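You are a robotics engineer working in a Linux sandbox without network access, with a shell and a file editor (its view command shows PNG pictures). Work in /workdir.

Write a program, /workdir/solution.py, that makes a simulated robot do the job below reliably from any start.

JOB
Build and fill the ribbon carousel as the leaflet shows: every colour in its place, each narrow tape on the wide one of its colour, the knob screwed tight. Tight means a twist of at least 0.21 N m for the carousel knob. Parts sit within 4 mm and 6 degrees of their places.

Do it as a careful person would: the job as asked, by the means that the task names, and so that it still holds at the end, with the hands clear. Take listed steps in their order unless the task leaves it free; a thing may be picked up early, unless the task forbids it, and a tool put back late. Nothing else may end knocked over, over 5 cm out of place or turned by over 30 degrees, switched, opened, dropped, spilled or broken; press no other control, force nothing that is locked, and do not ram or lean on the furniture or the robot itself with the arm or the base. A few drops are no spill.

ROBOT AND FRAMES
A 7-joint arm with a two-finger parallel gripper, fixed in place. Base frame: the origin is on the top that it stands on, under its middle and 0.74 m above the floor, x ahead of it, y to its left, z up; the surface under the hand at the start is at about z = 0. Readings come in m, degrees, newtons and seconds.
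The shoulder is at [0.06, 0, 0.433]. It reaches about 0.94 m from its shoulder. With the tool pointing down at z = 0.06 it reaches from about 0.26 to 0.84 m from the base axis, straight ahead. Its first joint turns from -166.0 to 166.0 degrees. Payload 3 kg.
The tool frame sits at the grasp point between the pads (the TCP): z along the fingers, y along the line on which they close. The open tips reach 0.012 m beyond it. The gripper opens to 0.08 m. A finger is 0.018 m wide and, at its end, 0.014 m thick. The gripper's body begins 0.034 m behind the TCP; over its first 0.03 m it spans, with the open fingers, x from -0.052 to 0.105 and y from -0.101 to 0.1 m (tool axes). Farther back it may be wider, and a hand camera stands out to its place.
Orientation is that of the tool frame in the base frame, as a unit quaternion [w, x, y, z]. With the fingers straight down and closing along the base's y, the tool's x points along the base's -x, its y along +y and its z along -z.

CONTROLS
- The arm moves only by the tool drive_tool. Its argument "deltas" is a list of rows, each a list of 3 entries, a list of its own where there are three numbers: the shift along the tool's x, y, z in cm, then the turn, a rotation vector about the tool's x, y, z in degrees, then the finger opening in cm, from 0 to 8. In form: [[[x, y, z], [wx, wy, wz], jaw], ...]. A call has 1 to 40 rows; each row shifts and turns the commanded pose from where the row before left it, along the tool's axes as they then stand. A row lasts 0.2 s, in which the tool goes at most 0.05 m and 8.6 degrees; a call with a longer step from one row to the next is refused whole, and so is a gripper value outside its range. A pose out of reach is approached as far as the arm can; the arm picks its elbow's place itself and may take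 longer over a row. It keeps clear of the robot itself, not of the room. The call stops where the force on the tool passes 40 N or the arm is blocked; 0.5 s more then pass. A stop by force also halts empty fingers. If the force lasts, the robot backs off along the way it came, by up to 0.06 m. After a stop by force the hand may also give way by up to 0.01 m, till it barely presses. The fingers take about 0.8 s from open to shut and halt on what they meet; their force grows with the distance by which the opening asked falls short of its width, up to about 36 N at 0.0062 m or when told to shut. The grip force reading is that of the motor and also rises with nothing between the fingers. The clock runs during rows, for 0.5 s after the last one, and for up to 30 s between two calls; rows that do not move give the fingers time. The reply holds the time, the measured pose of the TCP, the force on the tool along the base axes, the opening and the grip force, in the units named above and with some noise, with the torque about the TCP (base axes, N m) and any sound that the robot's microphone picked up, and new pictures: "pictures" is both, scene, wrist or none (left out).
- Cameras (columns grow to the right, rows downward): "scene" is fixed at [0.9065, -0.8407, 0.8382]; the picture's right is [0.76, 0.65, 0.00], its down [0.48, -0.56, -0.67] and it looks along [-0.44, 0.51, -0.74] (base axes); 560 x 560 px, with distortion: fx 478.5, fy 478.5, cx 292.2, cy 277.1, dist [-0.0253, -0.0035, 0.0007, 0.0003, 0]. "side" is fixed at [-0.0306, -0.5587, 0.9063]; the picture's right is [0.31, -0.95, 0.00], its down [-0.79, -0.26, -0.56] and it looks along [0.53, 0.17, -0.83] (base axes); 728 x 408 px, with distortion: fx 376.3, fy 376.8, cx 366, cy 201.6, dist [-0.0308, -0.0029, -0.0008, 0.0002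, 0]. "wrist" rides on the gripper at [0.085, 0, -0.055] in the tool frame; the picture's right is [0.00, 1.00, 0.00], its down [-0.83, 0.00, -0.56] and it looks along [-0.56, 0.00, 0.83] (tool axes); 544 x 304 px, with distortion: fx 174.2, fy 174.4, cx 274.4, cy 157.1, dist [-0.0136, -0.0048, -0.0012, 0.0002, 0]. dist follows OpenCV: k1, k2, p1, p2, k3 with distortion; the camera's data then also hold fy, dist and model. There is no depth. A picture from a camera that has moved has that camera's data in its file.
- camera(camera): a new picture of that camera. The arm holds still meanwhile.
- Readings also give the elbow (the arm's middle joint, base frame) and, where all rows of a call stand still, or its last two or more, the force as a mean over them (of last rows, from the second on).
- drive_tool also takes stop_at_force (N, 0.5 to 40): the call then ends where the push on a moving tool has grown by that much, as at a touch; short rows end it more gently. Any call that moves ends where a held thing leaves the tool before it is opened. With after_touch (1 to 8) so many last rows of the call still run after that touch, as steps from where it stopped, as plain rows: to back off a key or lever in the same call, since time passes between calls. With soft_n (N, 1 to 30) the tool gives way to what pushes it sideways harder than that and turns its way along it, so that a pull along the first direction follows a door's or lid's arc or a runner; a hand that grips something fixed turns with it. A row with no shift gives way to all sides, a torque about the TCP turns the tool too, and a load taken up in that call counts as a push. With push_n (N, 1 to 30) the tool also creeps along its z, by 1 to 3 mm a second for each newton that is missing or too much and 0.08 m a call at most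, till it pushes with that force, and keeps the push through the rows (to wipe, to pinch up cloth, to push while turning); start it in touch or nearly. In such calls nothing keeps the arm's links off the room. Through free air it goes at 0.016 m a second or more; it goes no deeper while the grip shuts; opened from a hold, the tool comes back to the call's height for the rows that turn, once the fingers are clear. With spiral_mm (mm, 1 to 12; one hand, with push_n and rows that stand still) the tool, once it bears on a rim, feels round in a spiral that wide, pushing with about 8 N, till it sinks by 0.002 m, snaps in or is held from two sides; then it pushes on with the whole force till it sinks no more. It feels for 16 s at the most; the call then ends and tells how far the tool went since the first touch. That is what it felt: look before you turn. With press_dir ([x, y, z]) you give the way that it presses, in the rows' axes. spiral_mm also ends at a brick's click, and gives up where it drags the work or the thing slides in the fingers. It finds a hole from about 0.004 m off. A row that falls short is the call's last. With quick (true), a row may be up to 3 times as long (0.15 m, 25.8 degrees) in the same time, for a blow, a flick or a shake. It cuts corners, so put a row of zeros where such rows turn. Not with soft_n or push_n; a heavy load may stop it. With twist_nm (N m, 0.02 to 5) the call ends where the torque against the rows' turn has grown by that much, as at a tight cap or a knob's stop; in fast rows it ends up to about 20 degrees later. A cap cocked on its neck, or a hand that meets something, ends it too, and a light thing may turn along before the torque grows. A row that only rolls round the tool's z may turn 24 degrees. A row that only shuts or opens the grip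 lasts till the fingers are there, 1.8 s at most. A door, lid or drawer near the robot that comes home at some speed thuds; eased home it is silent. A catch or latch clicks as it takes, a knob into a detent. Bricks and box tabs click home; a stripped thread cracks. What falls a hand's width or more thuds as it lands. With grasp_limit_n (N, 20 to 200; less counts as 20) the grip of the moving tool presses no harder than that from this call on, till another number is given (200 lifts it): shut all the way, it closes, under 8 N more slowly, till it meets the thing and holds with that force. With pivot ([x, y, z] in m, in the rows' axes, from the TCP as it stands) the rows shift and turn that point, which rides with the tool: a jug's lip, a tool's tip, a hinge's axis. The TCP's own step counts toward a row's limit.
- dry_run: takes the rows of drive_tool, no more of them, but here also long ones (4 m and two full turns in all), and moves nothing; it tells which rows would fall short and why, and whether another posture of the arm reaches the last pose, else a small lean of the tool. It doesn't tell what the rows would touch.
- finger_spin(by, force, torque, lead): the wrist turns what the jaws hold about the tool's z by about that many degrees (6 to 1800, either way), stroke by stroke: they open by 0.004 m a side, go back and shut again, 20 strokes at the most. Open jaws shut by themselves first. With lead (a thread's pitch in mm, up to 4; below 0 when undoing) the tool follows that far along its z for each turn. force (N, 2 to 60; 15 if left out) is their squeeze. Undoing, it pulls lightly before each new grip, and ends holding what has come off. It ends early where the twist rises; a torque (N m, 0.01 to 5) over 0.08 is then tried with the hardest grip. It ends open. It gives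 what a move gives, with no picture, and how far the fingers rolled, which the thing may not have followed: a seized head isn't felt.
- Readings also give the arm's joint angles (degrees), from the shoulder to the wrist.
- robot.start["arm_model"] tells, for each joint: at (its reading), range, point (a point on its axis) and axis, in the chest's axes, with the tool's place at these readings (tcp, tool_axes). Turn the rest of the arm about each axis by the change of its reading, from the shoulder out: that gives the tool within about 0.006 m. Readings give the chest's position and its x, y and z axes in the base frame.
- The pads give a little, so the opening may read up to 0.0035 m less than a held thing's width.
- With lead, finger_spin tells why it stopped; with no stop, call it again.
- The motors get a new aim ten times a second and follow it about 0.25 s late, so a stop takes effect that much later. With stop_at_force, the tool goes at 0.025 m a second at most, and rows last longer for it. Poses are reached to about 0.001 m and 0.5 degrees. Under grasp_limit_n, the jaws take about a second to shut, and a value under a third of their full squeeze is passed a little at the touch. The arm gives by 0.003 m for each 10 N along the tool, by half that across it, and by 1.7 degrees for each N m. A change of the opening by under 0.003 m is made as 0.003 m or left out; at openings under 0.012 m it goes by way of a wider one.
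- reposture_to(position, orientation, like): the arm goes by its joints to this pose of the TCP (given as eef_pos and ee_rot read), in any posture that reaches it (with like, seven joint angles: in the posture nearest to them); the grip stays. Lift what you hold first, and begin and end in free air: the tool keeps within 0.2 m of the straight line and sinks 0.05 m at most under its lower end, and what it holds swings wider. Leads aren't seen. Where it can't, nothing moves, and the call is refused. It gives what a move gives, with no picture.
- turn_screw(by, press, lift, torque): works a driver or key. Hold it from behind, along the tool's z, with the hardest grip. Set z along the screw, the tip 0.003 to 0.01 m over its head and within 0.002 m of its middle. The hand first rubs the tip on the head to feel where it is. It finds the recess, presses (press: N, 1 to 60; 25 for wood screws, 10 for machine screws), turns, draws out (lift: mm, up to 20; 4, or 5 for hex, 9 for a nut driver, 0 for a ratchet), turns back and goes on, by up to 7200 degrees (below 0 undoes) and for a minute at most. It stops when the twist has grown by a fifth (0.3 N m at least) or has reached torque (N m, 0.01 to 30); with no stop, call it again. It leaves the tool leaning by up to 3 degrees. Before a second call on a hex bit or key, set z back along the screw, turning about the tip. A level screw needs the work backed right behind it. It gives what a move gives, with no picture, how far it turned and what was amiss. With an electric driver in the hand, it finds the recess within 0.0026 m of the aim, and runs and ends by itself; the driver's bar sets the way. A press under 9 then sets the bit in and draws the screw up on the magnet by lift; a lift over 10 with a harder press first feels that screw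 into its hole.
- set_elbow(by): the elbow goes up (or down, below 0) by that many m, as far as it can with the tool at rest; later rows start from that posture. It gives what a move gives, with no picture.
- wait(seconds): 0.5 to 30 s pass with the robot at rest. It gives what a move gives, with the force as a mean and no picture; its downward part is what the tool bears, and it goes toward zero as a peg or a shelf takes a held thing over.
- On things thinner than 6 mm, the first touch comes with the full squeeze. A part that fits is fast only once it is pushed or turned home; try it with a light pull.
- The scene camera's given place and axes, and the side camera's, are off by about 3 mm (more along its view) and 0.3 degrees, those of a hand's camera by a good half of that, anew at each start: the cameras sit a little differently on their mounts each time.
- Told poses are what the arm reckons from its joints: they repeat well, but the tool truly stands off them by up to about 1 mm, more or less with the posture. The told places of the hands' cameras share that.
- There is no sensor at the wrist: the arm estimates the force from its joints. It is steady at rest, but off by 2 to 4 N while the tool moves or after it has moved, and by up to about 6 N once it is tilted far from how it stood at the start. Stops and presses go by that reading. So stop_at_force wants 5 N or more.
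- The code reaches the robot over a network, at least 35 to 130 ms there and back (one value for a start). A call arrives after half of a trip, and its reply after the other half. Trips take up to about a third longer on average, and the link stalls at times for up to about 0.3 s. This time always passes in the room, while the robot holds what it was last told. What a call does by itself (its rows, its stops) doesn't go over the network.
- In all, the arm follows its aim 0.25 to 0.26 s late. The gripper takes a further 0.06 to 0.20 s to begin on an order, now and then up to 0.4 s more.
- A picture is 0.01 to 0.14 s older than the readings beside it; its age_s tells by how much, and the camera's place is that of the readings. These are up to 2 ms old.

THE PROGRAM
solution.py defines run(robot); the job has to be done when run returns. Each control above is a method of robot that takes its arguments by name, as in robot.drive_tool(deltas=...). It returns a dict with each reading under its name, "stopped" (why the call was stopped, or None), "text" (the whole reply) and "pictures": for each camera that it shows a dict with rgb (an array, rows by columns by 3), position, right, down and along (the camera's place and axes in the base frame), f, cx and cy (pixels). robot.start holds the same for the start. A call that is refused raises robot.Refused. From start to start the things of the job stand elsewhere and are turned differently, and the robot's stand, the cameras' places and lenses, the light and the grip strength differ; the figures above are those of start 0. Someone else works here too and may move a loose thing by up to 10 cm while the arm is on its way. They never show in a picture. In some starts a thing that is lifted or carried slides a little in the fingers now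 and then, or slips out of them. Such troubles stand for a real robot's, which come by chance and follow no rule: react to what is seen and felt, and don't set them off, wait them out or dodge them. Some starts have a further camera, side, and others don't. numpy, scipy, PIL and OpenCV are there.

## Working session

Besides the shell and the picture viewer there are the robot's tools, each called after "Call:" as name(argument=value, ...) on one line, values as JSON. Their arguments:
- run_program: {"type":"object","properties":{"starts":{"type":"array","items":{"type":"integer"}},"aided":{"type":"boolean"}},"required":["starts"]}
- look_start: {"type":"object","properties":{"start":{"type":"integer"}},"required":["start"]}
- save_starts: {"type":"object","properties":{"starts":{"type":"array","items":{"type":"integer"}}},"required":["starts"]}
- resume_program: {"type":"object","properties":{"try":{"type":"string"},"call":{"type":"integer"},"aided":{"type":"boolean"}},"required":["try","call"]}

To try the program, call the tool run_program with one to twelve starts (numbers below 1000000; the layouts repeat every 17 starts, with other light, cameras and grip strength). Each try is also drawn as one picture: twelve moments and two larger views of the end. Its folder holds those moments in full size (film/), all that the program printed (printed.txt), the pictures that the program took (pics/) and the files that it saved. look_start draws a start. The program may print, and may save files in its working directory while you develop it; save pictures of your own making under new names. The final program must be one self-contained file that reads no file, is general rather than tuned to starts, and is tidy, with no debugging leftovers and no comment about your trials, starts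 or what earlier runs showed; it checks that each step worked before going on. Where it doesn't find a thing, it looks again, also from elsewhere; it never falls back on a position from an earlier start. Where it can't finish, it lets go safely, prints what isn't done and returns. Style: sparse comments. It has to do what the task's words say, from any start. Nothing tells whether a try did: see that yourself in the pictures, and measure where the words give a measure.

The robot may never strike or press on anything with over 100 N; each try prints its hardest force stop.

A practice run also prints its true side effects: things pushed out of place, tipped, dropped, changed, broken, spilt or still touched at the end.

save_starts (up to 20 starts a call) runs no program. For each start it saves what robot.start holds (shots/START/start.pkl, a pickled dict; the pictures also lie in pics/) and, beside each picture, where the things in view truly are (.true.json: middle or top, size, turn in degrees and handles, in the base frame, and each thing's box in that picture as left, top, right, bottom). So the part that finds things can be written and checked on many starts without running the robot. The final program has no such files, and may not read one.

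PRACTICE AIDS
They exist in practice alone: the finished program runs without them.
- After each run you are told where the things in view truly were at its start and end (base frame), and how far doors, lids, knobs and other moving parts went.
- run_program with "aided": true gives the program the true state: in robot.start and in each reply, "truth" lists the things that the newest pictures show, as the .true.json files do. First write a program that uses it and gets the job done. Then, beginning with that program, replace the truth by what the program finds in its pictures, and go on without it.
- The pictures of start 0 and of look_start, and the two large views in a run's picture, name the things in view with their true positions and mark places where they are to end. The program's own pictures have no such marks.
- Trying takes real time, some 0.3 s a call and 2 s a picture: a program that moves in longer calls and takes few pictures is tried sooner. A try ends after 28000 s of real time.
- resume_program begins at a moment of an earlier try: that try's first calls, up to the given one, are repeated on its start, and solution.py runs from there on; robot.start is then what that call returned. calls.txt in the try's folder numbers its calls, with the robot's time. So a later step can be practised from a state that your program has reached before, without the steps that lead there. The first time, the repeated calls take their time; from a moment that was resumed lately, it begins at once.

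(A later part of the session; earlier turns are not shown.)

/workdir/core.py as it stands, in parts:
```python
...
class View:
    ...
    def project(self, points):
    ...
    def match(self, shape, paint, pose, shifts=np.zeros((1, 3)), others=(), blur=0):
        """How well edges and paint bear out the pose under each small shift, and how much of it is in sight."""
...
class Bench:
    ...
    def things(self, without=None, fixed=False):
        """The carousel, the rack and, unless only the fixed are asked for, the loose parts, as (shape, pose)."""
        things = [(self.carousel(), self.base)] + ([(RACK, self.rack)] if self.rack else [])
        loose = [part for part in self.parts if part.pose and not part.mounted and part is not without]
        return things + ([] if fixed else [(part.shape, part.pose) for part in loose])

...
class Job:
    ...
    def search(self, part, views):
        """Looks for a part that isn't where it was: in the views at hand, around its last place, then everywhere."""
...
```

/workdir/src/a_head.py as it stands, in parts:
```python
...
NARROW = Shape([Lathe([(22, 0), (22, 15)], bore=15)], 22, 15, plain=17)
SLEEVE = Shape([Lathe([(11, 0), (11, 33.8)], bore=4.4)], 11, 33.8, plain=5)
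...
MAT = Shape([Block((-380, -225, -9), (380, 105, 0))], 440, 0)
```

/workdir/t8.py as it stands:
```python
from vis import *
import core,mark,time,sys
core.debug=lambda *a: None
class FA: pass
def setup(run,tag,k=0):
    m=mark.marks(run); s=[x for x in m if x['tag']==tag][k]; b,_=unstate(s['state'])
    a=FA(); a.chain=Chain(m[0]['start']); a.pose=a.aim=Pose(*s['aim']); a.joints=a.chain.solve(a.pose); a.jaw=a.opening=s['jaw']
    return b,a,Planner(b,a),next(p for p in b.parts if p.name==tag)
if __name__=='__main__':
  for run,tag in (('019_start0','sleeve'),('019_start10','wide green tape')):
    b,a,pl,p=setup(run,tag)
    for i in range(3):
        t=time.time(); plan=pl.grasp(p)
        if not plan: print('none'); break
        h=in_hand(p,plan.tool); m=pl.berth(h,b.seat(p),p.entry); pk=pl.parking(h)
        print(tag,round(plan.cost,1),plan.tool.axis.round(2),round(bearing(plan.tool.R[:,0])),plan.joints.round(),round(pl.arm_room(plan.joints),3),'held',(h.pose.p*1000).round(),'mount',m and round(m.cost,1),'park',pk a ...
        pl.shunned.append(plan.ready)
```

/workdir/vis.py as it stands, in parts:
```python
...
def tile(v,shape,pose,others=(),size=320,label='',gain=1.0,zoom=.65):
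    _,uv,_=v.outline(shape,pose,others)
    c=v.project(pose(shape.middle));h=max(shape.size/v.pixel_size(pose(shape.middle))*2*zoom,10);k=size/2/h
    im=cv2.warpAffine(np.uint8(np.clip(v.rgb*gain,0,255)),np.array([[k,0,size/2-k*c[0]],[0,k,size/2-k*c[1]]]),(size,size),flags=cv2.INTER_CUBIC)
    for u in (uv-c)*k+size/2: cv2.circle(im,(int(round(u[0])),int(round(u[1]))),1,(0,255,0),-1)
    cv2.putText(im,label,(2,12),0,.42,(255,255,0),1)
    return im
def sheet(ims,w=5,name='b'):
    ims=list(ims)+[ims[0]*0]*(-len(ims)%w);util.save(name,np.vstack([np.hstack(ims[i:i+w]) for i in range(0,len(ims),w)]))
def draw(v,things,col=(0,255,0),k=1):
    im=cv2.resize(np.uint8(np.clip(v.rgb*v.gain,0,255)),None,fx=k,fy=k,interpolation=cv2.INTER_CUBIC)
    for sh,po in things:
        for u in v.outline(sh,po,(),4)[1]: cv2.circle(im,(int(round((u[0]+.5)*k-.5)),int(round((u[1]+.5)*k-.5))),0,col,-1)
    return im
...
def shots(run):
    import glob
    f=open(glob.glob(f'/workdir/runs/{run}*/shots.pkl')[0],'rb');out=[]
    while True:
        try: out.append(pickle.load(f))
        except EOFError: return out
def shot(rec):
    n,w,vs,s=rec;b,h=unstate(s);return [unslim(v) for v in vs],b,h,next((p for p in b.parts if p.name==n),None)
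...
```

View /workdir/runs/020_start0/film.png

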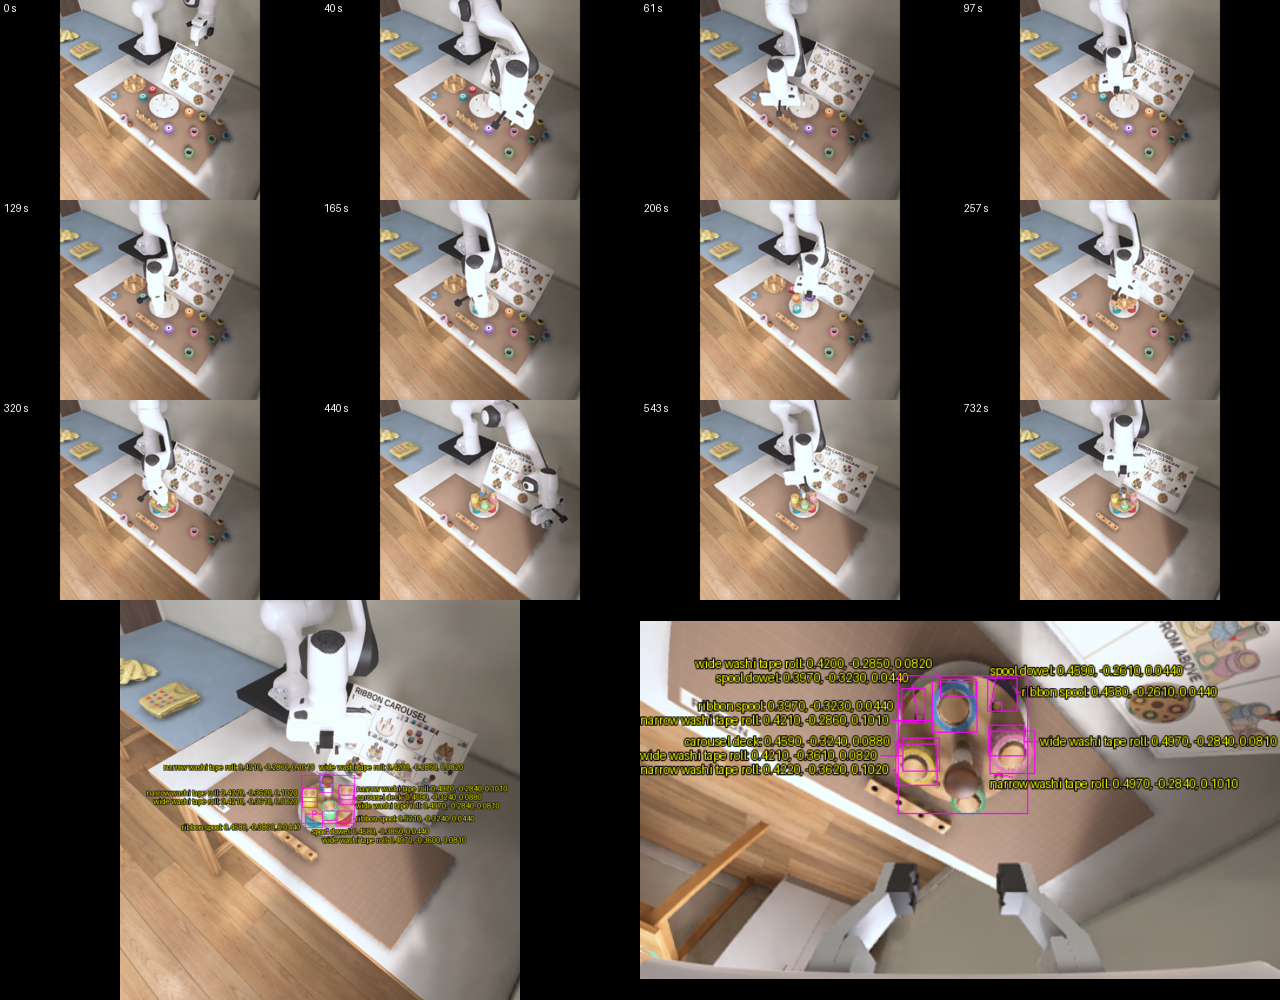

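```bash
cd /workdir && grep -n -B6 -A3 "SHORT" runs/019_start0/log.txt | cut -c1-200 | head -40
```

```text
274-  after 0.686 [0.98, 0.41, 0.49] 0.168
275-== sleeve call 301 t 474.8
276- grasp sleeve 8.306 [-0.0, -0.59, -0.81] -90.117
277-route 2 [[0.593, -0.468, 0.175], [0.567, -0.509, 0.079]] [-21.0, 61.0, -28.0, 93.0, -37.0, 11.0, -86.0]
278-  spot sleeve 0.624 [0.5, -0.09, -0.03] [0.5671, -0.5784, 0.011] 89.741
279- grasp sleeve 7.686 [0.0, -0.57, -0.82] -89.999
280:   SHORT [1.49, 17.13, 26.38] stopped in row 1: the arm was blocked; the commanded pose is now the measured one [-22.0, 63.0, -27.0, 90.0, -36.0, 11.0, -87.0] 
281-TROUBLE the hand was held up [0.5686, -0.5188, 0.0695] 0.036
282-  spot sleeve 0.595 [-0.11, -0.85, 1.24] [0.567, -0.5793, 0.0122] 94.974
283-== sleeve call 309 t 485.9
284- grasp sleeve 7.899 [-0.01, -0.64, -0.77] -90.761
285-route 1 [[0.568, -0.505, 0.075]] [-16.0, 63.0, -32.0, 93.0, -41.0, 10.0, -77.0]
286-  spot sleeve 0.636 [-0.5, 0.39, -0.42] [0.5665, -0.5789, 0.0118] 94.027
287- grasp sleeve 7.871 [-0.01, -0.63, -0.78] -90.853
288:   SHORT [1.73, 27.22, 33.02] stopped in row 1: the arm was blocked; the commanded pose is now the measured one [-17.0, 64.0, -32.0, 93.0, -40.0, 10.0, -78.0] 
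289-TROUBLE the hand was held up [0.5689, -0.5069, 0.0737] 0.036
290-  spot sleeve 0.612 [-0.02, -1.44, 1.68] [0.5665, -0.5803, 0.0135] 100.439
291-== sleeve call 316 t 492.0
```

Call:
run_program(starts=[10,6,8,11,12])

```text
start 10: the program ran to its end; ended at 806 s after 376 calls; force stops 0; side effects: none; picture: runs/021_start10/film.png
truly, at the start (base frame, m): spool dowel middle [0.428, -0.457, 0.038], turned 90.0 degrees; ribbon spool middle [0.253, -0.538, 0.022], turned 16.0 degrees; spool dowel middle [0.428, -0.412, 0.038], turned 90.0 degrees; ribbon spool middle [0.465, -0.169, 0.022], turned -71.0 degrees; spool dowel middle [0.428, -0.367, 0.038], turned 90.0 degrees; ribbon spool middle [0.218, -0.24, 0.022], turned 90.0 degrees; spool dowel middle [0.428, -0.322, 0.038], turned 90.0 degrees; ribbon spool middle [0.486, -0.62, 0.022], turned 34.0 degrees; carousel deck middle [0.253, -0.68, 0.035], turned 90.0 degrees; wide washi tape roll middle [0.479, -0.327, 0.022], turned -42.0 degrees; narrow washi tape roll middle [0.401, -0.548, 0.017], turned 140.0 degrees; wide washi tape roll middle [0.506, -0.48, 0.018], turned 137.0 degrees; narrow washi tape roll middle [0.218, -0.16, 0.017], turned 90.0 degrees; wide washi tape roll middle [0.352, -0.173, 0.022], turned 148.0 degrees; narrow washi tape roll middle [0.28, -0.107, 0.017], turned 177.0 degrees; wide washi tape roll middle [0.216, 0.0, 0.019], turned 15.0 degrees
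truly, at the end (base frame, m): spool dowel middle [0.272, -0.328, 0.044], turned -90.0 degrees; ribbon spool middle [0.272, -0.329, 0.044], turned 120.0 degrees; spool dowel middle [0.211, -0.391, 0.044], turned 125.0 degrees; ribbon spool middle [0.21, -0.39, 0.044], turned -168.0 degrees; spool dowel middle [0.273, -0.452, 0.044], turned -180.0 degrees; ribbon spool middle [0.273, -0.453, 0.044], turned -89.0 degrees; spool dowel middle [0.335, -0.39, 0.044], turned -81.0 degrees; ribbon spool middle [0.336, -0.389, 0.044], turned 34.0 degrees; carousel deck middle [0.273, -0.391, 0.088], turned 91.0 degrees; wide washi tape roll middle [0.234, -0.353, 0.081], turned -72.0 degrees; narrow washi tape roll middle [0.234, -0.352, 0.101], turned -9.0 degrees; wide washi tape roll middle [0.235, -0.43, 0.081], turned 128.0 degrees; narrow washi tape roll middle [0.235, -0.431, 0.101], turned -50.0 degrees; wide washi tape roll middle [0.313, -0.429, 0.082], turned -51.0 degrees; narrow washi tape roll middle [0.313, -0.429, 0.102], turned 27.0 degrees; wide washi tape roll middle [0.311, -0.351, 0.081], turned 59.0 degrees
wide green tape: the wide green tape left the fingers; trying again
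The carousel is built and its knob is tight.

start 6: the program ran to its end; ended at 791 s after 376 calls; force stops 1, the hardest at 40 N; side effects: none; picture: runs/021_start6/film.png
truly, at the start (base frame, m): spool dowel middle [0.342, -0.478, 0.038], turned 0.0 degrees; ribbon spool middle [0.26, -0.268, 0.022], turned 0.0 degrees; spool dowel middle [0.387, -0.478, 0.038], turned 0.0 degrees; ribbon spool middle [0.607, -0.5, 0.022], turned -4.0 degrees; spool dowel middle [0.432, -0.478, 0.038], turned 0.0 degrees; ribbon spool middle [0.553, -0.261, 0.022], turned 171.0 degrees; spool dowel middle [0.477, -0.478, 0.038], turned 0.0 degrees; ribbon spool middle [0.471, -0.541, 0.022], turned -160.0 degrees; carousel deck middle [0.12, -0.303, 0.035], turned 0.0 degrees; wide washi tape roll middle [0.708, -0.206, 0.02], turned -3.0 degrees; narrow washi tape roll middle [0.265, -0.479, 0.017], turned 158.0 degrees; wide washi tape roll middle [0.024, -0.475, 0.02], turned 160.0 degrees; narrow washi tape roll middle [0.558, -0.341, 0.017], turned -79.0 degrees; wide washi tape roll middle [0.803, -0.252, 0.018], turned 165.0 degrees; narrow washi tape roll middle [0.369, -0.537, 0.017], turned 96.0 degrees; wide washi tape roll middle [0.693, -0.516, 0.022], turned 63.0 degrees
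truly, at the end (base frame, m): spool dowel middle [0.471, -0.323, 0.044], turned 95.0 degrees; ribbon spool middle [0.471, -0.322, 0.044], turned 11.0 degrees; spool dowel middle [0.409, -0.262, 0.044], turned 180.0 degrees; ribbon spool middle [0.408, -0.262, 0.044], turned -62.0 degrees; spool dowel middle [0.348, -0.324, 0.044], turned 6.0 degrees; ribbon spool middle [0.347, -0.325, 0.044], turned 132.0 degrees; spool dowel middle [0.41, -0.386, 0.044], turned 111.0 degrees; ribbon spool middle [0.41, -0.387, 0.044], turned -159.0 degrees; carousel deck middle [0.41, -0.324, 0.088], turned 1.0 degrees; wide washi tape roll middle [0.447, -0.285, 0.081], turned 57.0 degrees; narrow washi tape roll middle [0.448, -0.284, 0.101], turned 69.0 degrees; wide washi tape roll middle [0.371, -0.286, 0.081], turned 133.0 degrees; narrow washi tape roll middle [0.371, -0.286, 0.101], turned 142.0 degrees; wide washi tape roll middle [0.372, -0.362, 0.082], turned -106.0 degrees; narrow washi tape roll middle [0.372, -0.363, 0.102], turned 36.0 degrees; wide washi tape roll middle [0.448, -0.361, 0.082], turned -165.0 degrees
narrow green tape: the hand was held up; trying again
narrow green tape: the hand was held up; trying again
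The carousel is built and its knob is tight.

start 8: the program ran to its end; ended at 846 s after 413 calls; force stops 0; side effects: none; picture: runs/021_start8/film.png
truly, at the start (base frame, m): spool dowel middle [0.478, 0.342, 0.038], turned 90.0 degrees; ribbon spool middle [0.436, 0.176, 0.022], turned -142.0 degrees; spool dowel middle [0.478, 0.387, 0.038], turned 90.0 degrees; ribbon spool middle [0.269, 0.554, 0.022], turned 80.0 degrees; spool dowel middle [0.478, 0.432, 0.038], turned 90.0 degrees; ribbon spool middle [0.36, 0.646, 0.022], turned 120.0 degrees; spool dowel middle [0.478, 0.477, 0.038], turned 90.0 degrees; ribbon spool middle [0.531, 0.166, 0.022], turned -171.0 degrees; carousel deck middle [0.303, 0.12, 0.035], turned 90.0 degrees; wide washi tape roll middle [0.236, 0.787, 0.022], turned -157.0 degrees; narrow washi tape roll middle [0.55, 0.472, 0.015], turned -142.0 degrees; wide washi tape roll middle [0.464, 0.035, 0.022], turned 93.0 degrees; narrow washi tape roll middle [0.258, 0.663, 0.017], turned 57.0 degrees; wide washi tape roll middle [0.31, 0.785, 0.022], turned -177.0 degrees; narrow washi tape roll middle [0.435, 0.565, 0.017], turned -136.0 degrees; wide washi tape roll middle [0.52, 0.618, 0.022], turned -91.0 degrees
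truly, at the end (base frame, m): spool dowel middle [0.323, 0.472, 0.044], turned 179.0 degrees; ribbon spool middle [0.322, 0.472, 0.044], turned 179.0 degrees; spool dowel middle [0.261, 0.41, 0.044], turned -94.0 degrees; ribbon spool middle [0.261, 0.409, 0.044], turned -39.0 degrees; spool dowel middle [0.323, 0.348, 0.044], turned 96.0 degrees; ribbon spool middle [0.323, 0.348, 0.044], turned 120.0 degrees; spool dowel middle [0.385, 0.41, 0.044], turned 152.0 degrees; ribbon spool middle [0.385, 0.41, 0.044], turned -102.0 degrees; carousel deck middle [0.323, 0.41, 0.088], turned 89.0 degrees; wide washi tape roll middle [0.285, 0.449, 0.081], turned 5.0 degrees; narrow washi tape roll middle [0.285, 0.449, 0.101], turned 175.0 degrees; wide washi tape roll middle [0.284, 0.373, 0.082], turned -7.0 degrees; narrow washi tape roll middle [0.285, 0.372, 0.102], turned -23.0 degrees; wide washi tape roll middle [0.36, 0.372, 0.082], turned -47.0 degrees; narrow washi tape roll middle [0.36, 0.371, 0.102], turned 172.0 degrees; wide washi tape roll middle [0.362, 0.448, 0.081], turned 38.0 degrees
sleeve: the sleeve does not keep still; trying again
The carousel is built and its knob is tight.

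start 11: the program ran to its end; ended at 698 s after 354 calls; force stops 0; side effects: none; picture: runs/021_start11/film.png
truly, at the start (base frame, m): spool dowel middle [0.545, -0.06, 0.038], turned 45.0 degrees; ribbon spool middle [0.348, 0.0, 0.022], turned 146.0 degrees; spool dowel middle [0.577, -0.029, 0.038], turned 45.0 degrees; ribbon spool middle [0.663, -0.025, 0.022], turned 60.0 degrees; spool dowel middle [0.608, 0.003, 0.038], turned 45.0 degrees; ribbon spool middle [0.759, 0.221, 0.022], turned 144.0 degrees; spool dowel middle [0.64, 0.035, 0.038], turned 45.0 degrees; ribbon spool middle [0.614, -0.08, 0.022], turned 40.0 degrees; carousel deck middle [0.264, -0.094, 0.035], turned 45.0 degrees; wide washi tape roll middle [0.762, 0.093, 0.022], turned 112.0 degrees; narrow washi tape roll middle [0.557, 0.226, 0.017], turned -20.0 degrees; wide washi tape roll middle [0.511, -0.172, 0.022], turned -21.0 degrees; narrow washi tape roll middle [0.783, 0.345, 0.014], turned -35.0 degrees; wide washi tape roll middle [0.693, 0.386, 0.022], turned -33.0 degrees; narrow washi tape roll middle [0.647, 0.272, 0.017], turned 33.0 degrees; wide washi tape roll middle [0.665, 0.072, 0.022], turned -131.0 degrees
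truly, at the end (base frame, m): spool dowel middle [0.527, 0.141, 0.044], turned 142.0 degrees; ribbon spool middle [0.526, 0.141, 0.044], turned 142.0 degrees; spool dowel middle [0.439, 0.14, 0.044], turned -138.0 degrees; ribbon spool middle [0.439, 0.14, 0.044], turned 75.0 degrees; spool dowel middle [0.439, 0.053, 0.044], turned 50.0 degrees; ribbon spool middle [0.438, 0.053, 0.044], turned 109.0 degrees; spool dowel middle [0.527, 0.053, 0.044], turned 101.0 degrees; ribbon spool middle [0.526, 0.052, 0.044], turned 45.0 degrees; carousel deck middle [0.483, 0.097, 0.088], turned 134.0 degrees; wide washi tape roll middle [0.483, 0.15, 0.081], turned 96.0 degrees; narrow washi tape roll middle [0.484, 0.15, 0.101], turned -16.0 degrees; wide washi tape roll middle [0.429, 0.098, 0.081], turned -37.0 degrees; narrow washi tape roll middle [0.428, 0.098, 0.101], turned -141.0 degrees; wide washi tape roll middle [0.481, 0.043, 0.081], turned 30.0 degrees; narrow washi tape roll middle [0.482, 0.043, 0.101], turned -83.0 degrees; wide washi tape roll middle [0.537, 0.096, 0.082], turned -127.0 degrees
The carousel is built and its knob is tight.

start 12: the program ran to its end; ended at 743 s after 358 calls; force stops 1, the hardest at 40 N; side effects: none; picture: runs/021_start12/film.png
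truly, at the start (base frame, m): spool dowel middle [0.478, 0.292, 0.038], turned 90.0 degrees; ribbon spool middle [0.549, 0.348, 0.021], turned 51.0 degrees; spool dowel middle [0.478, 0.337, 0.038], turned 90.0 degrees; ribbon spool middle [0.358, 0.51, 0.022], turned 90.0 degrees; spool dowel middle [0.478, 0.382, 0.038], turned 90.0 degrees; ribbon spool middle [0.262, 0.571, 0.022], turned 112.0 degrees; spool dowel middle [0.478, 0.427, 0.038], turned 90.0 degrees; ribbon spool middle [0.529, 0.113, 0.022], turned 35.0 degrees; carousel deck middle [0.308, 0.103, 0.035], turned 7.0 degrees; wide washi tape roll middle [0.364, 0.603, 0.022], turned 25.0 degrees; narrow washi tape roll middle [0.346, 0.229, 0.017], turned 83.0 degrees; wide washi tape roll middle [0.52, 0.242, 0.022], turned -43.0 degrees; narrow washi tape roll middle [0.237, 0.735, 0.017], turned -106.0 degrees; wide washi tape roll middle [0.296, 0.646, 0.022], turned -90.0 degrees; narrow washi tape roll middle [0.514, 0.568, 0.017], turned 179.0 degrees; wide washi tape roll middle [0.551, 0.502, 0.019], turned 1.0 degrees
truly, at the end (base frame, m): spool dowel middle [0.323, 0.421, 0.044], turned -179.0 degrees; ribbon spool middle [0.323, 0.422, 0.044], turned -111.0 degrees; spool dowel middle [0.262, 0.359, 0.044], turned -88.0 degrees; ribbon spool middle [0.262, 0.358, 0.044], turned 2.0 degrees; spool dowel middle [0.324, 0.298, 0.044], turned 103.0 degrees; ribbon spool middle [0.325, 0.298, 0.044], turned 43.0 degrees; spool dowel middle [0.385, 0.36, 0.044], turned -179.0 degrees; ribbon spool middle [0.386, 0.36, 0.044], turned 105.0 degrees; carousel deck middle [0.324, 0.36, 0.088], turned 91.0 degrees; wide washi tape roll middle [0.286, 0.398, 0.081], turned -54.0 degrees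; narrow washi tape roll middle [0.285, 0.398, 0.101], turned -36.0 degrees; wide washi tape roll middle [0.286, 0.322, 0.081], turned -32.0 degrees; narrow washi tape roll middle [0.286, 0.321, 0.101], turned -155.0 degrees; wide washi tape roll middle [0.362, 0.322, 0.081], turned -160.0 degrees; narrow washi tape roll middle [0.362, 0.322, 0.101], turned 130.0 degrees; wide washi tape roll middle [0.362, 0.399, 0.081], turned 29.0 degrees
The carousel is built and its knob is tight.
```

```bash
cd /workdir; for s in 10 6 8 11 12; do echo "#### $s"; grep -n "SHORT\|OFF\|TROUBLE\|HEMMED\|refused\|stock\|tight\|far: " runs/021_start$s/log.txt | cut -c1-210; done
```

```text
#### 10
8:stock wide green tape [0.52, 0.48, 0.08] 0.517
167:TROUBLE the wide green tape left the fingers [0.3257, -0.0824, 0.1459] 0.0
246:   OFF [0.58, -0.26, 2.44]
277:   OFF [0.24, -0.96, 2.42]
279:   OFF [-0.6, 0.9, -2.9]
335:  tight True
#### 6
8:stock narrow green tape [0.6, 0.45, 0.2] 0.451
218:TROUBLE the hand was held up [0.806, -0.374, 0.0231] 0.058
226:   SHORT [-0.96, -0.19, 1.06] stopped in row 2: the force on the tool passed its limit at 40 N (the readings are from after the stop); the commanded pose is now the measured one [-27.0, 90.0, 1.0, 38.0, -6.
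227:TROUBLE the hand was held up [0.8037, -0.3753, 0.0235] 0.058
319:  spin None far: 1, the hardest at 40 N fingers rolled: 720.0 strokes: 6
321:  spin None far: 1, the hardest at 40 N fingers rolled: 720.0 strokes: 6
323:  spin None far: 1, the hardest at 40 N fingers rolled: 720.0 strokes: 6
329:  tight True
#### 8
8:stock deck [0.59, 0.18, 0.01] 0.595
9:stock wide pink tape [0.58, 0.46, 0.34] 0.462
10:stock narrow green tape [0.61, 0.55, 0.0] 0.553
11:stock narrow pink tape [0.58, 0.42, 0.34] 0.583
13:stock sleeve [0.6, 0.39, 0.31] 0.597
14:stock knob [0.58, 0.33, 0.22] 0.584
218:   OFF [0.14, 0.48, 3.03]
220:   OFF [0.9, -0.7, -2.6]
289:stock sleeve [0.38, 0.25, 0.04] 0.379
297:stock sleeve [0.39, 0.26, 0.05] 0.392
305:stock sleeve [0.38, 0.03, 0.03] 0.382
313:stock sleeve [0.38, 0.27, 0.04] 0.383
321:TROUBLE the sleeve does not keep still [0.5138, 0.5537, 0.1077] 0.036
366:  tight True
#### 11
8:stock narrow blue tape [0.65, 0.48, 0.17] 0.478
161:   OFF [0.05, 0.19, 2.6]
270:   OFF [0.83, 0.4, 2.38]
312:  tight True
#### 12
8:stock narrow blue tape [0.62, 0.51, 0.28] 0.51
302:  spin None far: 1, the hardest at 40 N fingers rolled: 720.0 strokes: 6
304:  spin None far: 1, the hardest at 40 N fingers rolled: 720.0 strokes: 6
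306:  spin None far: 1, the hardest at 40 N fingers rolled: 720.0 strokes: 6
312:  tight True
```

```bash
cd /workdir && sed -n '/== narrow green tape/,/== narrow yellow/p' runs/021_start6/log.txt | cut -c1-200; echo; sed -n '/== sleeve/,/== knob/p' runs/021_start8/log.txt | cut -c1-200
```

```text
== narrow green tape call 231 t 399.1
 grasp narrow green tape 6.611 [0.33, -0.24, -0.91] 160.643
route 1 [[0.778, -0.355, 0.091]] [-24.0, 67.0, -3.0, 72.0, -5.0, 18.0, 1.0]
  spot narrow green tape 0.56 [2.66, -2.03, -0.11] [0.8015, -0.3753, 0.0066] 17.172
 grasp narrow green tape 6.852 [0.35, -0.22, -0.91] 162.935
  spot narrow green tape 0.552 [0.08, 0.47, 0.49] [0.8016, -0.3748, 0.0071] 17.227
TROUBLE the hand was held up [0.806, -0.374, 0.0231] 0.058
  spot narrow green tape 0.568 [-0.02, -0.23, 0.06] [0.8015, -0.375, 0.0071] 17.223
== narrow green tape call 240 t 415.6
 grasp narrow green tape 7.265 [0.35, -0.22, -0.91] -16.206
route 2 [[0.784, -0.361, 0.14], [0.779, -0.358, 0.09]] [-25.0, 67.0, -2.0, 72.0, -3.0, 17.0, -185.0]
  spot narrow green tape 0.877 [-0.85, -0.55, -0.08] [0.8007, -0.3756, 0.007] 17.225
 grasp narrow green tape 7.086 [0.35, -0.22, -0.91] -16.98
  spot narrow green tape 0.891 [0.3315, 0.1822, 0.3477] [0.801, -0.3754, 0.0074] 17.232
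   SHORT [-0.96, -0.19, 1.06] stopped in row 2: the force on the tool passed its limit at 40 N (the readings are from after the stop); the commanded pose is now the measured one [-27.0, 90.0, 1.0, 38.
TROUBLE the hand was held up [0.8037, -0.3753, 0.0235] 0.058
  spot narrow green tape 0.886 [-0.02, 0.26, -0.18] [0.801, -0.3751, 0.0072] 17.257
== narrow green tape call 249 t 433.3
 grasp narrow green tape 11.825 [0.33, -0.24, -0.91] 159.48
route 2 [[0.783, -0.36, 0.139], [0.78, -0.357, 0.09]] [-24.0, 67.0, -3.0, 71.0, -6.0, 17.0, 2.0]
  spot narrow green tape 0.58 [0.77, -0.49, -0.55] [0.8018, -0.3756, 0.0067] 17.054
 grasp narrow green tape 11.941 [0.35, -0.22, -0.91] 162.729
  spot narrow green tape 0.585 [-0.3975, 0.4396, 0.497] [0.8014, -0.3752, 0.0072] 17.09
  force 30.0
  closed 0.042 0.044 [9.87, 0.0, 13.79]
 berth 2.379 -49.435
route 2 [[0.449, -0.363, 0.176], [0.449, -0.363, 0.151]] [-45.0, 45.0, 1.0, 94.0, 3.0, 81.0, -176.0]
  held 0.575 [-0.97, -0.07, 1.81] [0.04, 3.41, -0.0]
  base 0.502 [-1.26, 2.19, 0.0] 0.171
  gap [0.4, -0.24, -0.78] 0.0
  base 0.453 [-0.33, 0.58, 0.0] 0.023
  after 0.67 [0.09, 0.09, 0.68] 0.342
== narrow yellow tape call 265 t 467.7

== sleeve call 300 t 488.0
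 grasp sleeve 0.635 [0.0, -0.0, -1.0] -180.0
route 1 [[0.514, 0.554, 0.108]] [51.0, 56.0, -0.0, 82.0, -0.0, 42.0, 51.0]
  spot sleeve 0.392 [-0.5084, 0.0711, 0.2236] [0.5137, 0.5539, 0.009] 0.001
 grasp sleeve 0.558 [0.0, -0.0, -1.0] -180.0
  spot sleeve 0.341 [0.54, 0.25, -0.04] [0.5142, 0.5541, 0.0089] 0.033
stock sleeve [0.38, 0.25, 0.04] 0.379
route 1 [[0.514, 0.554, 0.17]] [51.0, 49.0, 0.0, 85.0, -0.0, 47.0, 0.0]
route 1 [[0.514, 0.554, 0.17]] [51.0, 49.0, 0.0, 85.0, -0.0, 47.0, 90.0]
 grasp sleeve 0.626 [0.0, -0.0, -1.0] -180.0
route 1 [[0.514, 0.554, 0.107]] [51.0, 56.0, -0.0, 82.0, -0.0, 42.0, 51.0]
  spot sleeve 0.371 [0.2324, 0.3191, 0.5124] [0.514, 0.5543, 0.0089] 0.013
 grasp sleeve 0.556 [0.0, 0.0, -1.0] 180.0
  spot sleeve 0.343 [0.09, -0.15, -0.05] [0.5141, 0.5541, 0.0088] 0.026
stock sleeve [0.39, 0.26, 0.05] 0.392
route 1 [[0.514, 0.554, 0.17]] [51.0, 49.0, 0.0, 84.0, -0.0, 47.0, 0.0]
route 1 [[0.514, 0.554, 0.17]] [51.0, 49.0, 0.0, 84.0, -0.0, 47.0, 90.0]
 grasp sleeve 0.627 [0.0, -0.0, -1.0] -180.0
route 1 [[0.514, 0.554, 0.107]] [51.0, 56.0, -0.0, 82.0, -0.0, 42.0, 51.0]
  spot sleeve 0.387 [0.36, 0.42, -0.02] [0.5142, 0.5542, 0.0084] 0.026
 grasp sleeve 0.556 [0.0, 0.0, -1.0] 180.0
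  spot sleeve 0.343 [0.08, 0.04, 0.37] [0.5143, 0.5543, 0.0088] 0.011
stock sleeve [0.38, 0.03, 0.03] 0.382
route 1 [[0.514, 0.554, 0.17]] [51.0, 49.0, 0.0, 84.0, -0.0, 47.0, 0.0]
route 1 [[0.514, 0.554, 0.17]] [51.0, 49.0, 0.0, 84.0, -0.0, 47.0, 90.0]
 grasp sleeve 0.628 [0.0, -0.0, -1.0] -180.0
route 1 [[0.514, 0.554, 0.107]] [51.0, 56.0, -0.0, 82.0, -0.0, 42.0, 51.0]
  spot sleeve 0.392 [-0.1307, 0.3719, 0.4709] [0.5138, 0.5543, 0.0089] 0.011
 grasp sleeve 0.556 [0.0, 0.0, -1.0] 180.0
  spot sleeve 0.336 [0.29, -0.07, -0.01] [0.5141, 0.5543, 0.0089] 0.047
stock sleeve [0.38, 0.27, 0.04] 0.383
route 1 [[0.514, 0.554, 0.17]] [51.0, 49.0, 0.0, 84.0, -0.0, 47.0, 0.0]
route 1 [[0.514, 0.554, 0.17]] [51.0, 49.0, 0.0, 84.0, -0.0, 47.0, 90.0]
 grasp sleeve 0.626 [0.0, 0.0, -1.0] 180.0
route 1 [[0.514, 0.554, 0.107]] [51.0, 56.0, -0.0, 82.0, -0.0, 42.0, 51.0]
  spot sleeve 0.393 [-0.07, 0.3, 0.51] [0.5137, 0.5541, 0.009] 0.009
 grasp sleeve 0.556 [-0.0, 0.0, -1.0] -180.0
  spot sleeve 0.339 [0.26, -0.17, -0.16] [0.514, 0.554, 0.0088] 0.047
TROUBLE the sleeve does not keep still [0.5138, 0.5537, 0.1077] 0.036
== sleeve call 349 t 548.5
route 1 [[0.514, 0.554, 0.17]] [51.0, 49.0, 0.0, 85.0, -0.0, 47.0, 0.0]
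route 1 [[0.514, 0.554, 0.17]] [51.0, 49.0, 0.0, 85.0, -0.0, 47.0, 90.0]
 grasp sleeve 0.563 [0.0, -0.0, -1.0] 140.0
route 1 [[0.514, 0.554, 0.108]] [51.0, 56.0, -0.0, 82.0, -0.0, 42.0, 91.0]
  spot sleeve 0.512 [0.29, -0.06, -0.11] [0.5143, 0.5538, 0.0084] 0.025
 grasp sleeve 0.557 [0.0, -0.0, -1.0] 140.0
  spot sleeve 0.44 [0.64, -0.27, -0.04] [0.5149, 0.5536, 0.0084] 0.042
  force 39.0
  closed 0.021 0.022 [0.12, 0.0, 24.05]
 berth 0.574 179.403
route 1 [[0.323, 0.41, 0.188]] [57.0, 16.0, -0.0, 140.0, -0.0, 24.0, 58.0]
  held 0.723 [0.07, 0.42, -0.16] [0.01, -0.49, 0.0]
  base 0.619 [-0.08, 0.06, 0.0] -0.104
  gap [0.19, 0.13, 34.52] 0.0
  spiral stopped in row 2: it sank and bears again, or is held from two sides; the commanded pose is now the measured one
  gap [0.3906, -0.2732, 0.6186] 0.0
  base 0.59 [0.05, 0.2, 0.0] -0.029
  after 0.753 [-0.1895, -0.5394, 0.6403] 0.07
== knob call 368 t 576.9
```

```bash
cd /workdir && grep -h "spiral" runs/021*/log.txt runs/019*/log.txt | sort | uniq -c | cut -c1-200; python3 - <<'E'
from vis import *
ims=[]
r=[x for x in shots('021_start8') if x[0]=='sleeve']
for rec in (r[0],r[1],r[-4],r[-3]):
    vs,b,h,p=shot(rec);v=vs[0]
    pose=p.pose;p.pose=None
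    e=v.match(SLEEVE,None,pose,others=b.things())[0][0];a=v.match(SLEEVE,'white',pose,others=b.things())[0][0]
    ims.append(tile(v,SLEEVE,pose,size=220,zoom=1.2,label=f'{rec[1]} e{e:.2f} p{2*a-e:.2f}'))
r=[x for x in shots('021_start6') if x[0]=='narrow green tape']
for rec in r[:4]:
    vs,b,h,p=shot(rec);v=vs[0]
    im=draw(v,[(MAT,b.mat),(NARROW,p.pose)]);c=np.int32(v.project(p.pose.p));x=np.clip(c[0]-110,0,324);y=np.clip(c[1]-110,0,84)
    ims.append(im[y:y+220,x:x+220])
sheet(ims,4)
E
```

```text
      1   spiral None
     22   spiral stopped in row 2: it sank and bears again, or is held from two sides; the commanded pose is now the measured one
      2   spiral stopped in row 2: the force on the tool passed its limit at 40 N (the readings are from after the stop); the commanded pose is now the measured one
```

View /workdir/view/b.png

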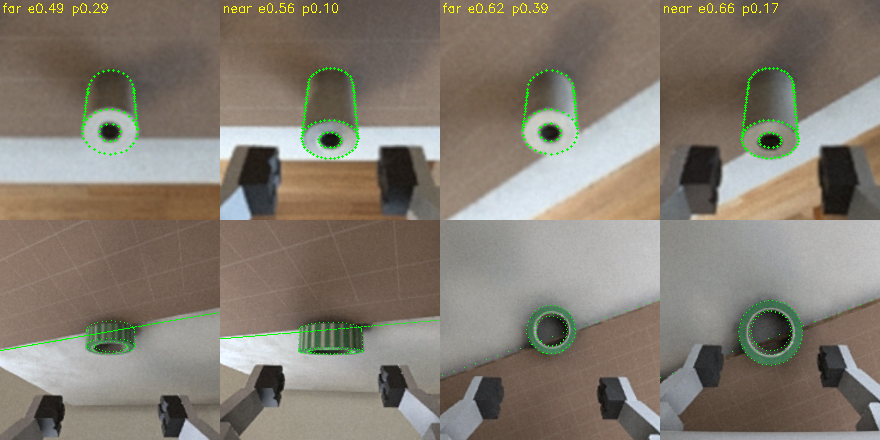

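```bash
cd /workdir && grep -h -B8 -A4 "spiral.*40 N\|spiral None" runs/021*/log.txt runs/019*/log.txt | cut -c1-130; cat t5.py
```

```text
 grasp deck 1.113 [0.0, -0.0, -1.0] -70.0
  spot deck 0.699 [-0.1128, 0.5808, 0.3194] [0.3082, 0.1028, 0.0095] 0.162
  force 29.7
  closed 0.021 0.022 [-0.09, 0.0, 27.25]
 berth 0.119 14.485
route 2 [[0.336, 0.241, 0.197], [0.324, 0.359, 0.191]] [54.0, 11.0, 0.0, 148.0, 0.0, 21.0, -141.0]
  held 0.669 [0.49, 0.44, -0.17] [0.05, -0.32, 0.48]
  gap [0.25, 0.1, 71.02] 25.42
  spiral stopped in row 2: the force on the tool passed its limit at 40 N (the readings are from after the stop); the commanded po
  gap [0.55, 0.3, 20.32] 25.42
  base 0.151 [0.51, 1.11, 0.0] 0.026
  after 0.705 [0.5334, 0.9434, 0.2905] 0.108
== wide green tape call 165 t 271.6
--
 grasp deck 0.445 [0.0, 0.0, -1.0] -80.0
  spot deck 0.753 [-0.07, 0.19, 0.04] [0.1703, -0.3033, 0.0094] 0.114
  force 35.7
  closed 0.021 0.022 [-0.35, 0.0, 27.08]
 berth 0.105 -80.934
route 2 [[0.306, -0.344, 0.199], [0.458, -0.324, 0.191]] [-39.0, 19.0, -0.0, 135.0, -0.0, 26.0, -138.0]
  held 0.654 [-0.37, -0.04, -0.2] [0.02, -0.14, 0.27]
  gap [0.21, -0.68, 71.42] 26.121
  spiral stopped in row 2: the force on the tool passed its limit at 40 N (the readings are from after the stop); the commanded po
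  gap [1.21, -0.38, 21.12] 26.121
  base 0.152 [0.92, -0.14, 0.0] -0.244
  after 0.681 [0.68, -0.06, 1.33] 0.119
== wide green tape call 166 t 259.9
--
  rack 0.628 [0.128, -0.877, 0.6058]
  force 37.5
  closed 0.009 0.01 [-0.04, -0.0, 45.3]
 berth 0.287 -129.495
route 2 [[0.274, -0.451, 0.155], [0.274, -0.451, 0.095]] [-65.0, 32.0, 0.0, 134.0, 0.0, 14.0, -115.0]
  held 0.721 [-0.03, 0.33, 0.0] [0.04, -0.14, 0.0]
  base 0.731 [-1.63, 0.14, 0.0] 0.062
  gap [-0.3, -0.1, 14.6] 0.0
  spiral None
  gap [-0.4, -1.1, -1.2] 0.0
   OFF [2.1, 0.5, -3.5]
  base 0.743 [-0.23, -0.97, 0.0] -0.179
  after 0.757 [-0.07, -0.07, -0.29] 0.059
from vis import *
import core,sys,time,glob
core.debug=lambda *a: print('   ',*[np.round(x,2) if isinstance(x,(float,np.ndarray)) else x for x in a])
ims=[]
for run in sys.argv[1:]:
    vs,b,h,p=shot(shots(run)[0]); t=time.time(); print(run)
    b.take_stock(vs); print('  t',round(time.time()-t,1),'missing',[p.name for p in b.parts if not p.pose])
    for p in b.parts[-2:]:
        if p.pose:
            v=min([v for v in vs if v.frames(v.project(p.pose.p),5)],key=lambda v:np.linalg.norm(v.camera.p-p.pose.p))
            ims.append(tile(v,p.shape,p.pose,size=160,label=run[4:],zoom=1.2))
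sheet(ims,8)
```

```bash
cd /workdir && sed -n '158,185p' runs/021_start10/log.txt | cut -c1-170; sed -n '176,196p;250,262p' runs/014_start2/log.txt | cut -c1-170; python3 - <<'E'
import re,glob
for f in sorted(glob.glob('/workdir/runs/0[12][149]_*/log.txt')):
    tag='';out=[]
    for l in open(f):
        if l.startswith('=='): tag=l[3:l.index(' call')] if ' call' in l else l[3:].strip()
        if l.startswith('  held') or l.startswith('  spot') or l.startswith('  rack') or l.startswith('  base'):
            m=re.search(r'\[(.*?)\]',l)
            if not m: continue
            v=[float(x) for x in m.group(1).split(',')]
            if max(map(abs,v))>(4 if l.startswith('  held') or l.startswith('  base') else 7): out.append(f'{tag}:{l.split()[0]}{[round(x) for x in v]}')
    print(f[14:-8],out)
E
```

```text
route 1 [[0.251, 0.003, 0.095]] [2.0, 17.0, -1.0, 171.0, -2.0, 18.0, -141.0]
  spot wide green tape 0.786 [0.1674, -0.1282, 0.5969] [0.215, -0.0044, 0.0067] 19.477
  twins 0.787 0.514
 grasp wide green tape 6.546 [-0.43, -0.06, -0.9] -35.918
  spot wide green tape 0.71 [0.5739, -0.4214, 0.4187] [0.2156, -0.0048, 0.0071] 19.013
  force 43.7
  closed 0.042 0.044 [8.33, 0.0, 20.76]
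 berth 1.324 -0.054
route 2 [[0.339, -0.128, 0.17], [0.313, -0.352, 0.156]] [-62.0, 23.0, 14.0, 133.0, -36.0, 51.0, -199.0]
TROUBLE the wide green tape left the fingers [0.3257, -0.0824, 0.1459] 0.0
== wide green tape call 182 t 331.6
route 1 [[0.361, -0.095, 0.17]] [-18.0, 2.0, -0.0, 170.0, -0.0, 8.0, 0.0]
route 1 [[0.361, -0.095, 0.17]] [-18.0, 2.0, -0.0, 170.0, -0.0, 8.0, 90.0]
 grasp wide green tape 1.473 [-0.0, 0.0, -1.0] 50.0
route 1 [[0.307, -0.069, 0.099]] [-33.0, 24.0, 26.0, 172.0, 37.0, -17.0, 85.0]
  spot wide green tape 0.828 [0.1936, -0.429, 0.0249] [0.307, -0.0698, 0.0081] 0.043
  twins 0.827 0.555
 grasp wide green tape 1.382 [-0.0, -0.0, -1.0] 50.0
  spot wide green tape 0.801 [0.2363, -0.4452, 0.2088] [0.3072, -0.0702, 0.0083] 0.144
  force 44.0
  closed 0.043 0.044 [-0.21, -0.0, 16.02]
 berth 0.295 79.946
route 2 [[0.31, -0.352, 0.175], [0.31, -0.352, 0.15]] [-55.0, 17.0, 0.0, 149.0, 0.0, 14.0, 45.0]
  held 0.763 [-0.34, -0.06, -0.53] [0.02, 0.44, 0.0]
  base 0.515 [0.55, 0.48, 0.0] 0.485
  gap [0.5, -0.48, -0.48] 0.615
  base 0.521 [0.08, -0.35, 0.0] -0.035
  after 0.829 [0.78, 0.17, -0.38] 0.078
  spot wide yellow tape 0.852 [-0.3363, -0.86, 0.0058] [0.6954, 0.3765, 0.0086] 0.055
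  twins 0.852 0.616
 grasp wide yellow tape 2.74 [-0.0, 0.0, -1.0] -10.0
  spot wide yellow tape 0.825 [-0.07, -0.01, 0.17] [0.6953, 0.3765, 0.0088] 0.131
  closed 0.043 0.044 [0.19, -0.0, 15.91]
   SHORT [-0.3518, -0.3181, 0.3066] stopped in row 4: the held thing left the tool; the commanded pose is now the measured one [30.0, 61.0, 0.0, 73.0, -0.0, 46.0, -139.0]
TROUBLE the wide yellow tape left the fingers [0.695, 0.3761, 0.1001] 0.019
== wide yellow tape call 207 t 326.1
route 1 [[0.695, 0.376, 0.17]] [31.0, 53.0, -0.0, 77.0, -0.0, 50.0, -0.0]
route 1 [[0.695, 0.376, 0.17]] [31.0, 53.0, -0.0, 77.0, -0.0, 50.0, 90.0]
 grasp wide yellow tape 2.894 [0.0, -0.0, -1.0] 120.0
route 1 [[0.694, 0.377, 0.099]] [31.0, 61.0, -0.0, 73.0, -0.0, 46.0, 91.0]
  spot wide yellow tape 0.848 [0.09, -0.08, 0.39] [0.6945, 0.3765, 0.0086] 0.104
  twins 0.848 0.624
 grasp wide yellow tape 2.881 [0.0, -0.0, -1.0] 120.0
  spot wide yellow tape 0.848 [-0.13, 0.25, -0.02] [0.6944, 0.3768, 0.0086] 0.182
  closed 0.043 0.044 [0.08, 0.0, 15.77]
 berth 3.036 -125.063
route 2 [[0.554, 0.113, 0.209], [0.554, 0.113, 0.149]] [13.0, 25.0, -0.0, 135.0, -0.0, 21.0, -42.0]
  held 0.742 [0.09, -0.38, -0.1] [-0.02, 0.0, -0.0]
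  base 0.49 [-0.13, -0.13, 0.0] 0.299
 grasp narrow yellow tape 3.291 [0.16, 0.06, -0.98] 20.0
  spot narrow yellow tape 0.841 [-0.35, -0.08, -0.25] [0.7994, 0.2742, 0.0088] 0.055
  closed 0.042 0.044 [-2.3, 0.0, 17.11]
 berth 1.576 -95.853
route 2 [[0.695, 0.195, 0.152], [0.552, 0.113, 0.15]] [21.0, 25.0, -7.0, 132.0, -15.0, 27.0, -56.0]
TROUBLE the narrow yellow tape left the fingers [0.7718, 0.254, 0.1145] 0.0
   OFF [-1.16, -0.11, -3.12]
== narrow yellow tape call 288 t 465.6
route 1 [[0.772, 0.254, 0.17]] [20.0, 57.0, -0.0, 69.0, -0.0, 54.0, -0.0]
route 1 [[0.772, 0.254, 0.17]] [20.0, 57.0, -0.0, 69.0, -0.0, 54.0, 90.0]
 grasp narrow yellow tape 2.564 [0.0, -0.0, -1.0] 110.0
route 1 [[0.78, 0.263, 0.098]] [20.0, 68.0, -0.0, 59.0, -0.0, 52.0, 90.0]
  spot narrow yellow tape 0.856 [-0.6012, 0.3275, 0.2362] [0.7792, 0.2636, 0.0086] 0.012
011_start14 [':spot[-7, -1, 0]', ':spot[-3, -9, 0]', ':spot[-4, -9, 0]', ':spot[-1, -12, 0]', ':spot[-5, -9, 0]', ':spot[-5, -9, 0]', ':spot[-5, -9, 0]', ':spot[-5, -9, 0]', ':spot[-6, -9, 0]']
014_start14 []
014_start2 ['sleeve:spot[-23, -12, 11]', 'sleeve:spot[-18, -18, -9]', 'sleeve:spot[16, 16, 1]', 'sleeve:spot[-18, -19, -7]', 'sleeve:spot[16, 16, 1]', 'sleeve:spot[-15, -15, 0]', 'sleeve:spot[-12, -11, -8]', 'sleeve:spot[-20, -21, 0]', 'sleeve:spot[11, -5, 0]', 'sleeve:spot[-18, -3, 1]']
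014_start5 ['purple spool:spot[-25, -29, 27]']
014_start7 []
019_start0 []
019_start10 ['wide green tape:spot[-2, -7, -3]']
019_start4 []
019_start9 []
021_start10 ['wide green tape:spot[-3, -7, -3]']
021_start11 []
021_start12 []
021_start6 []
021_start8 []
```

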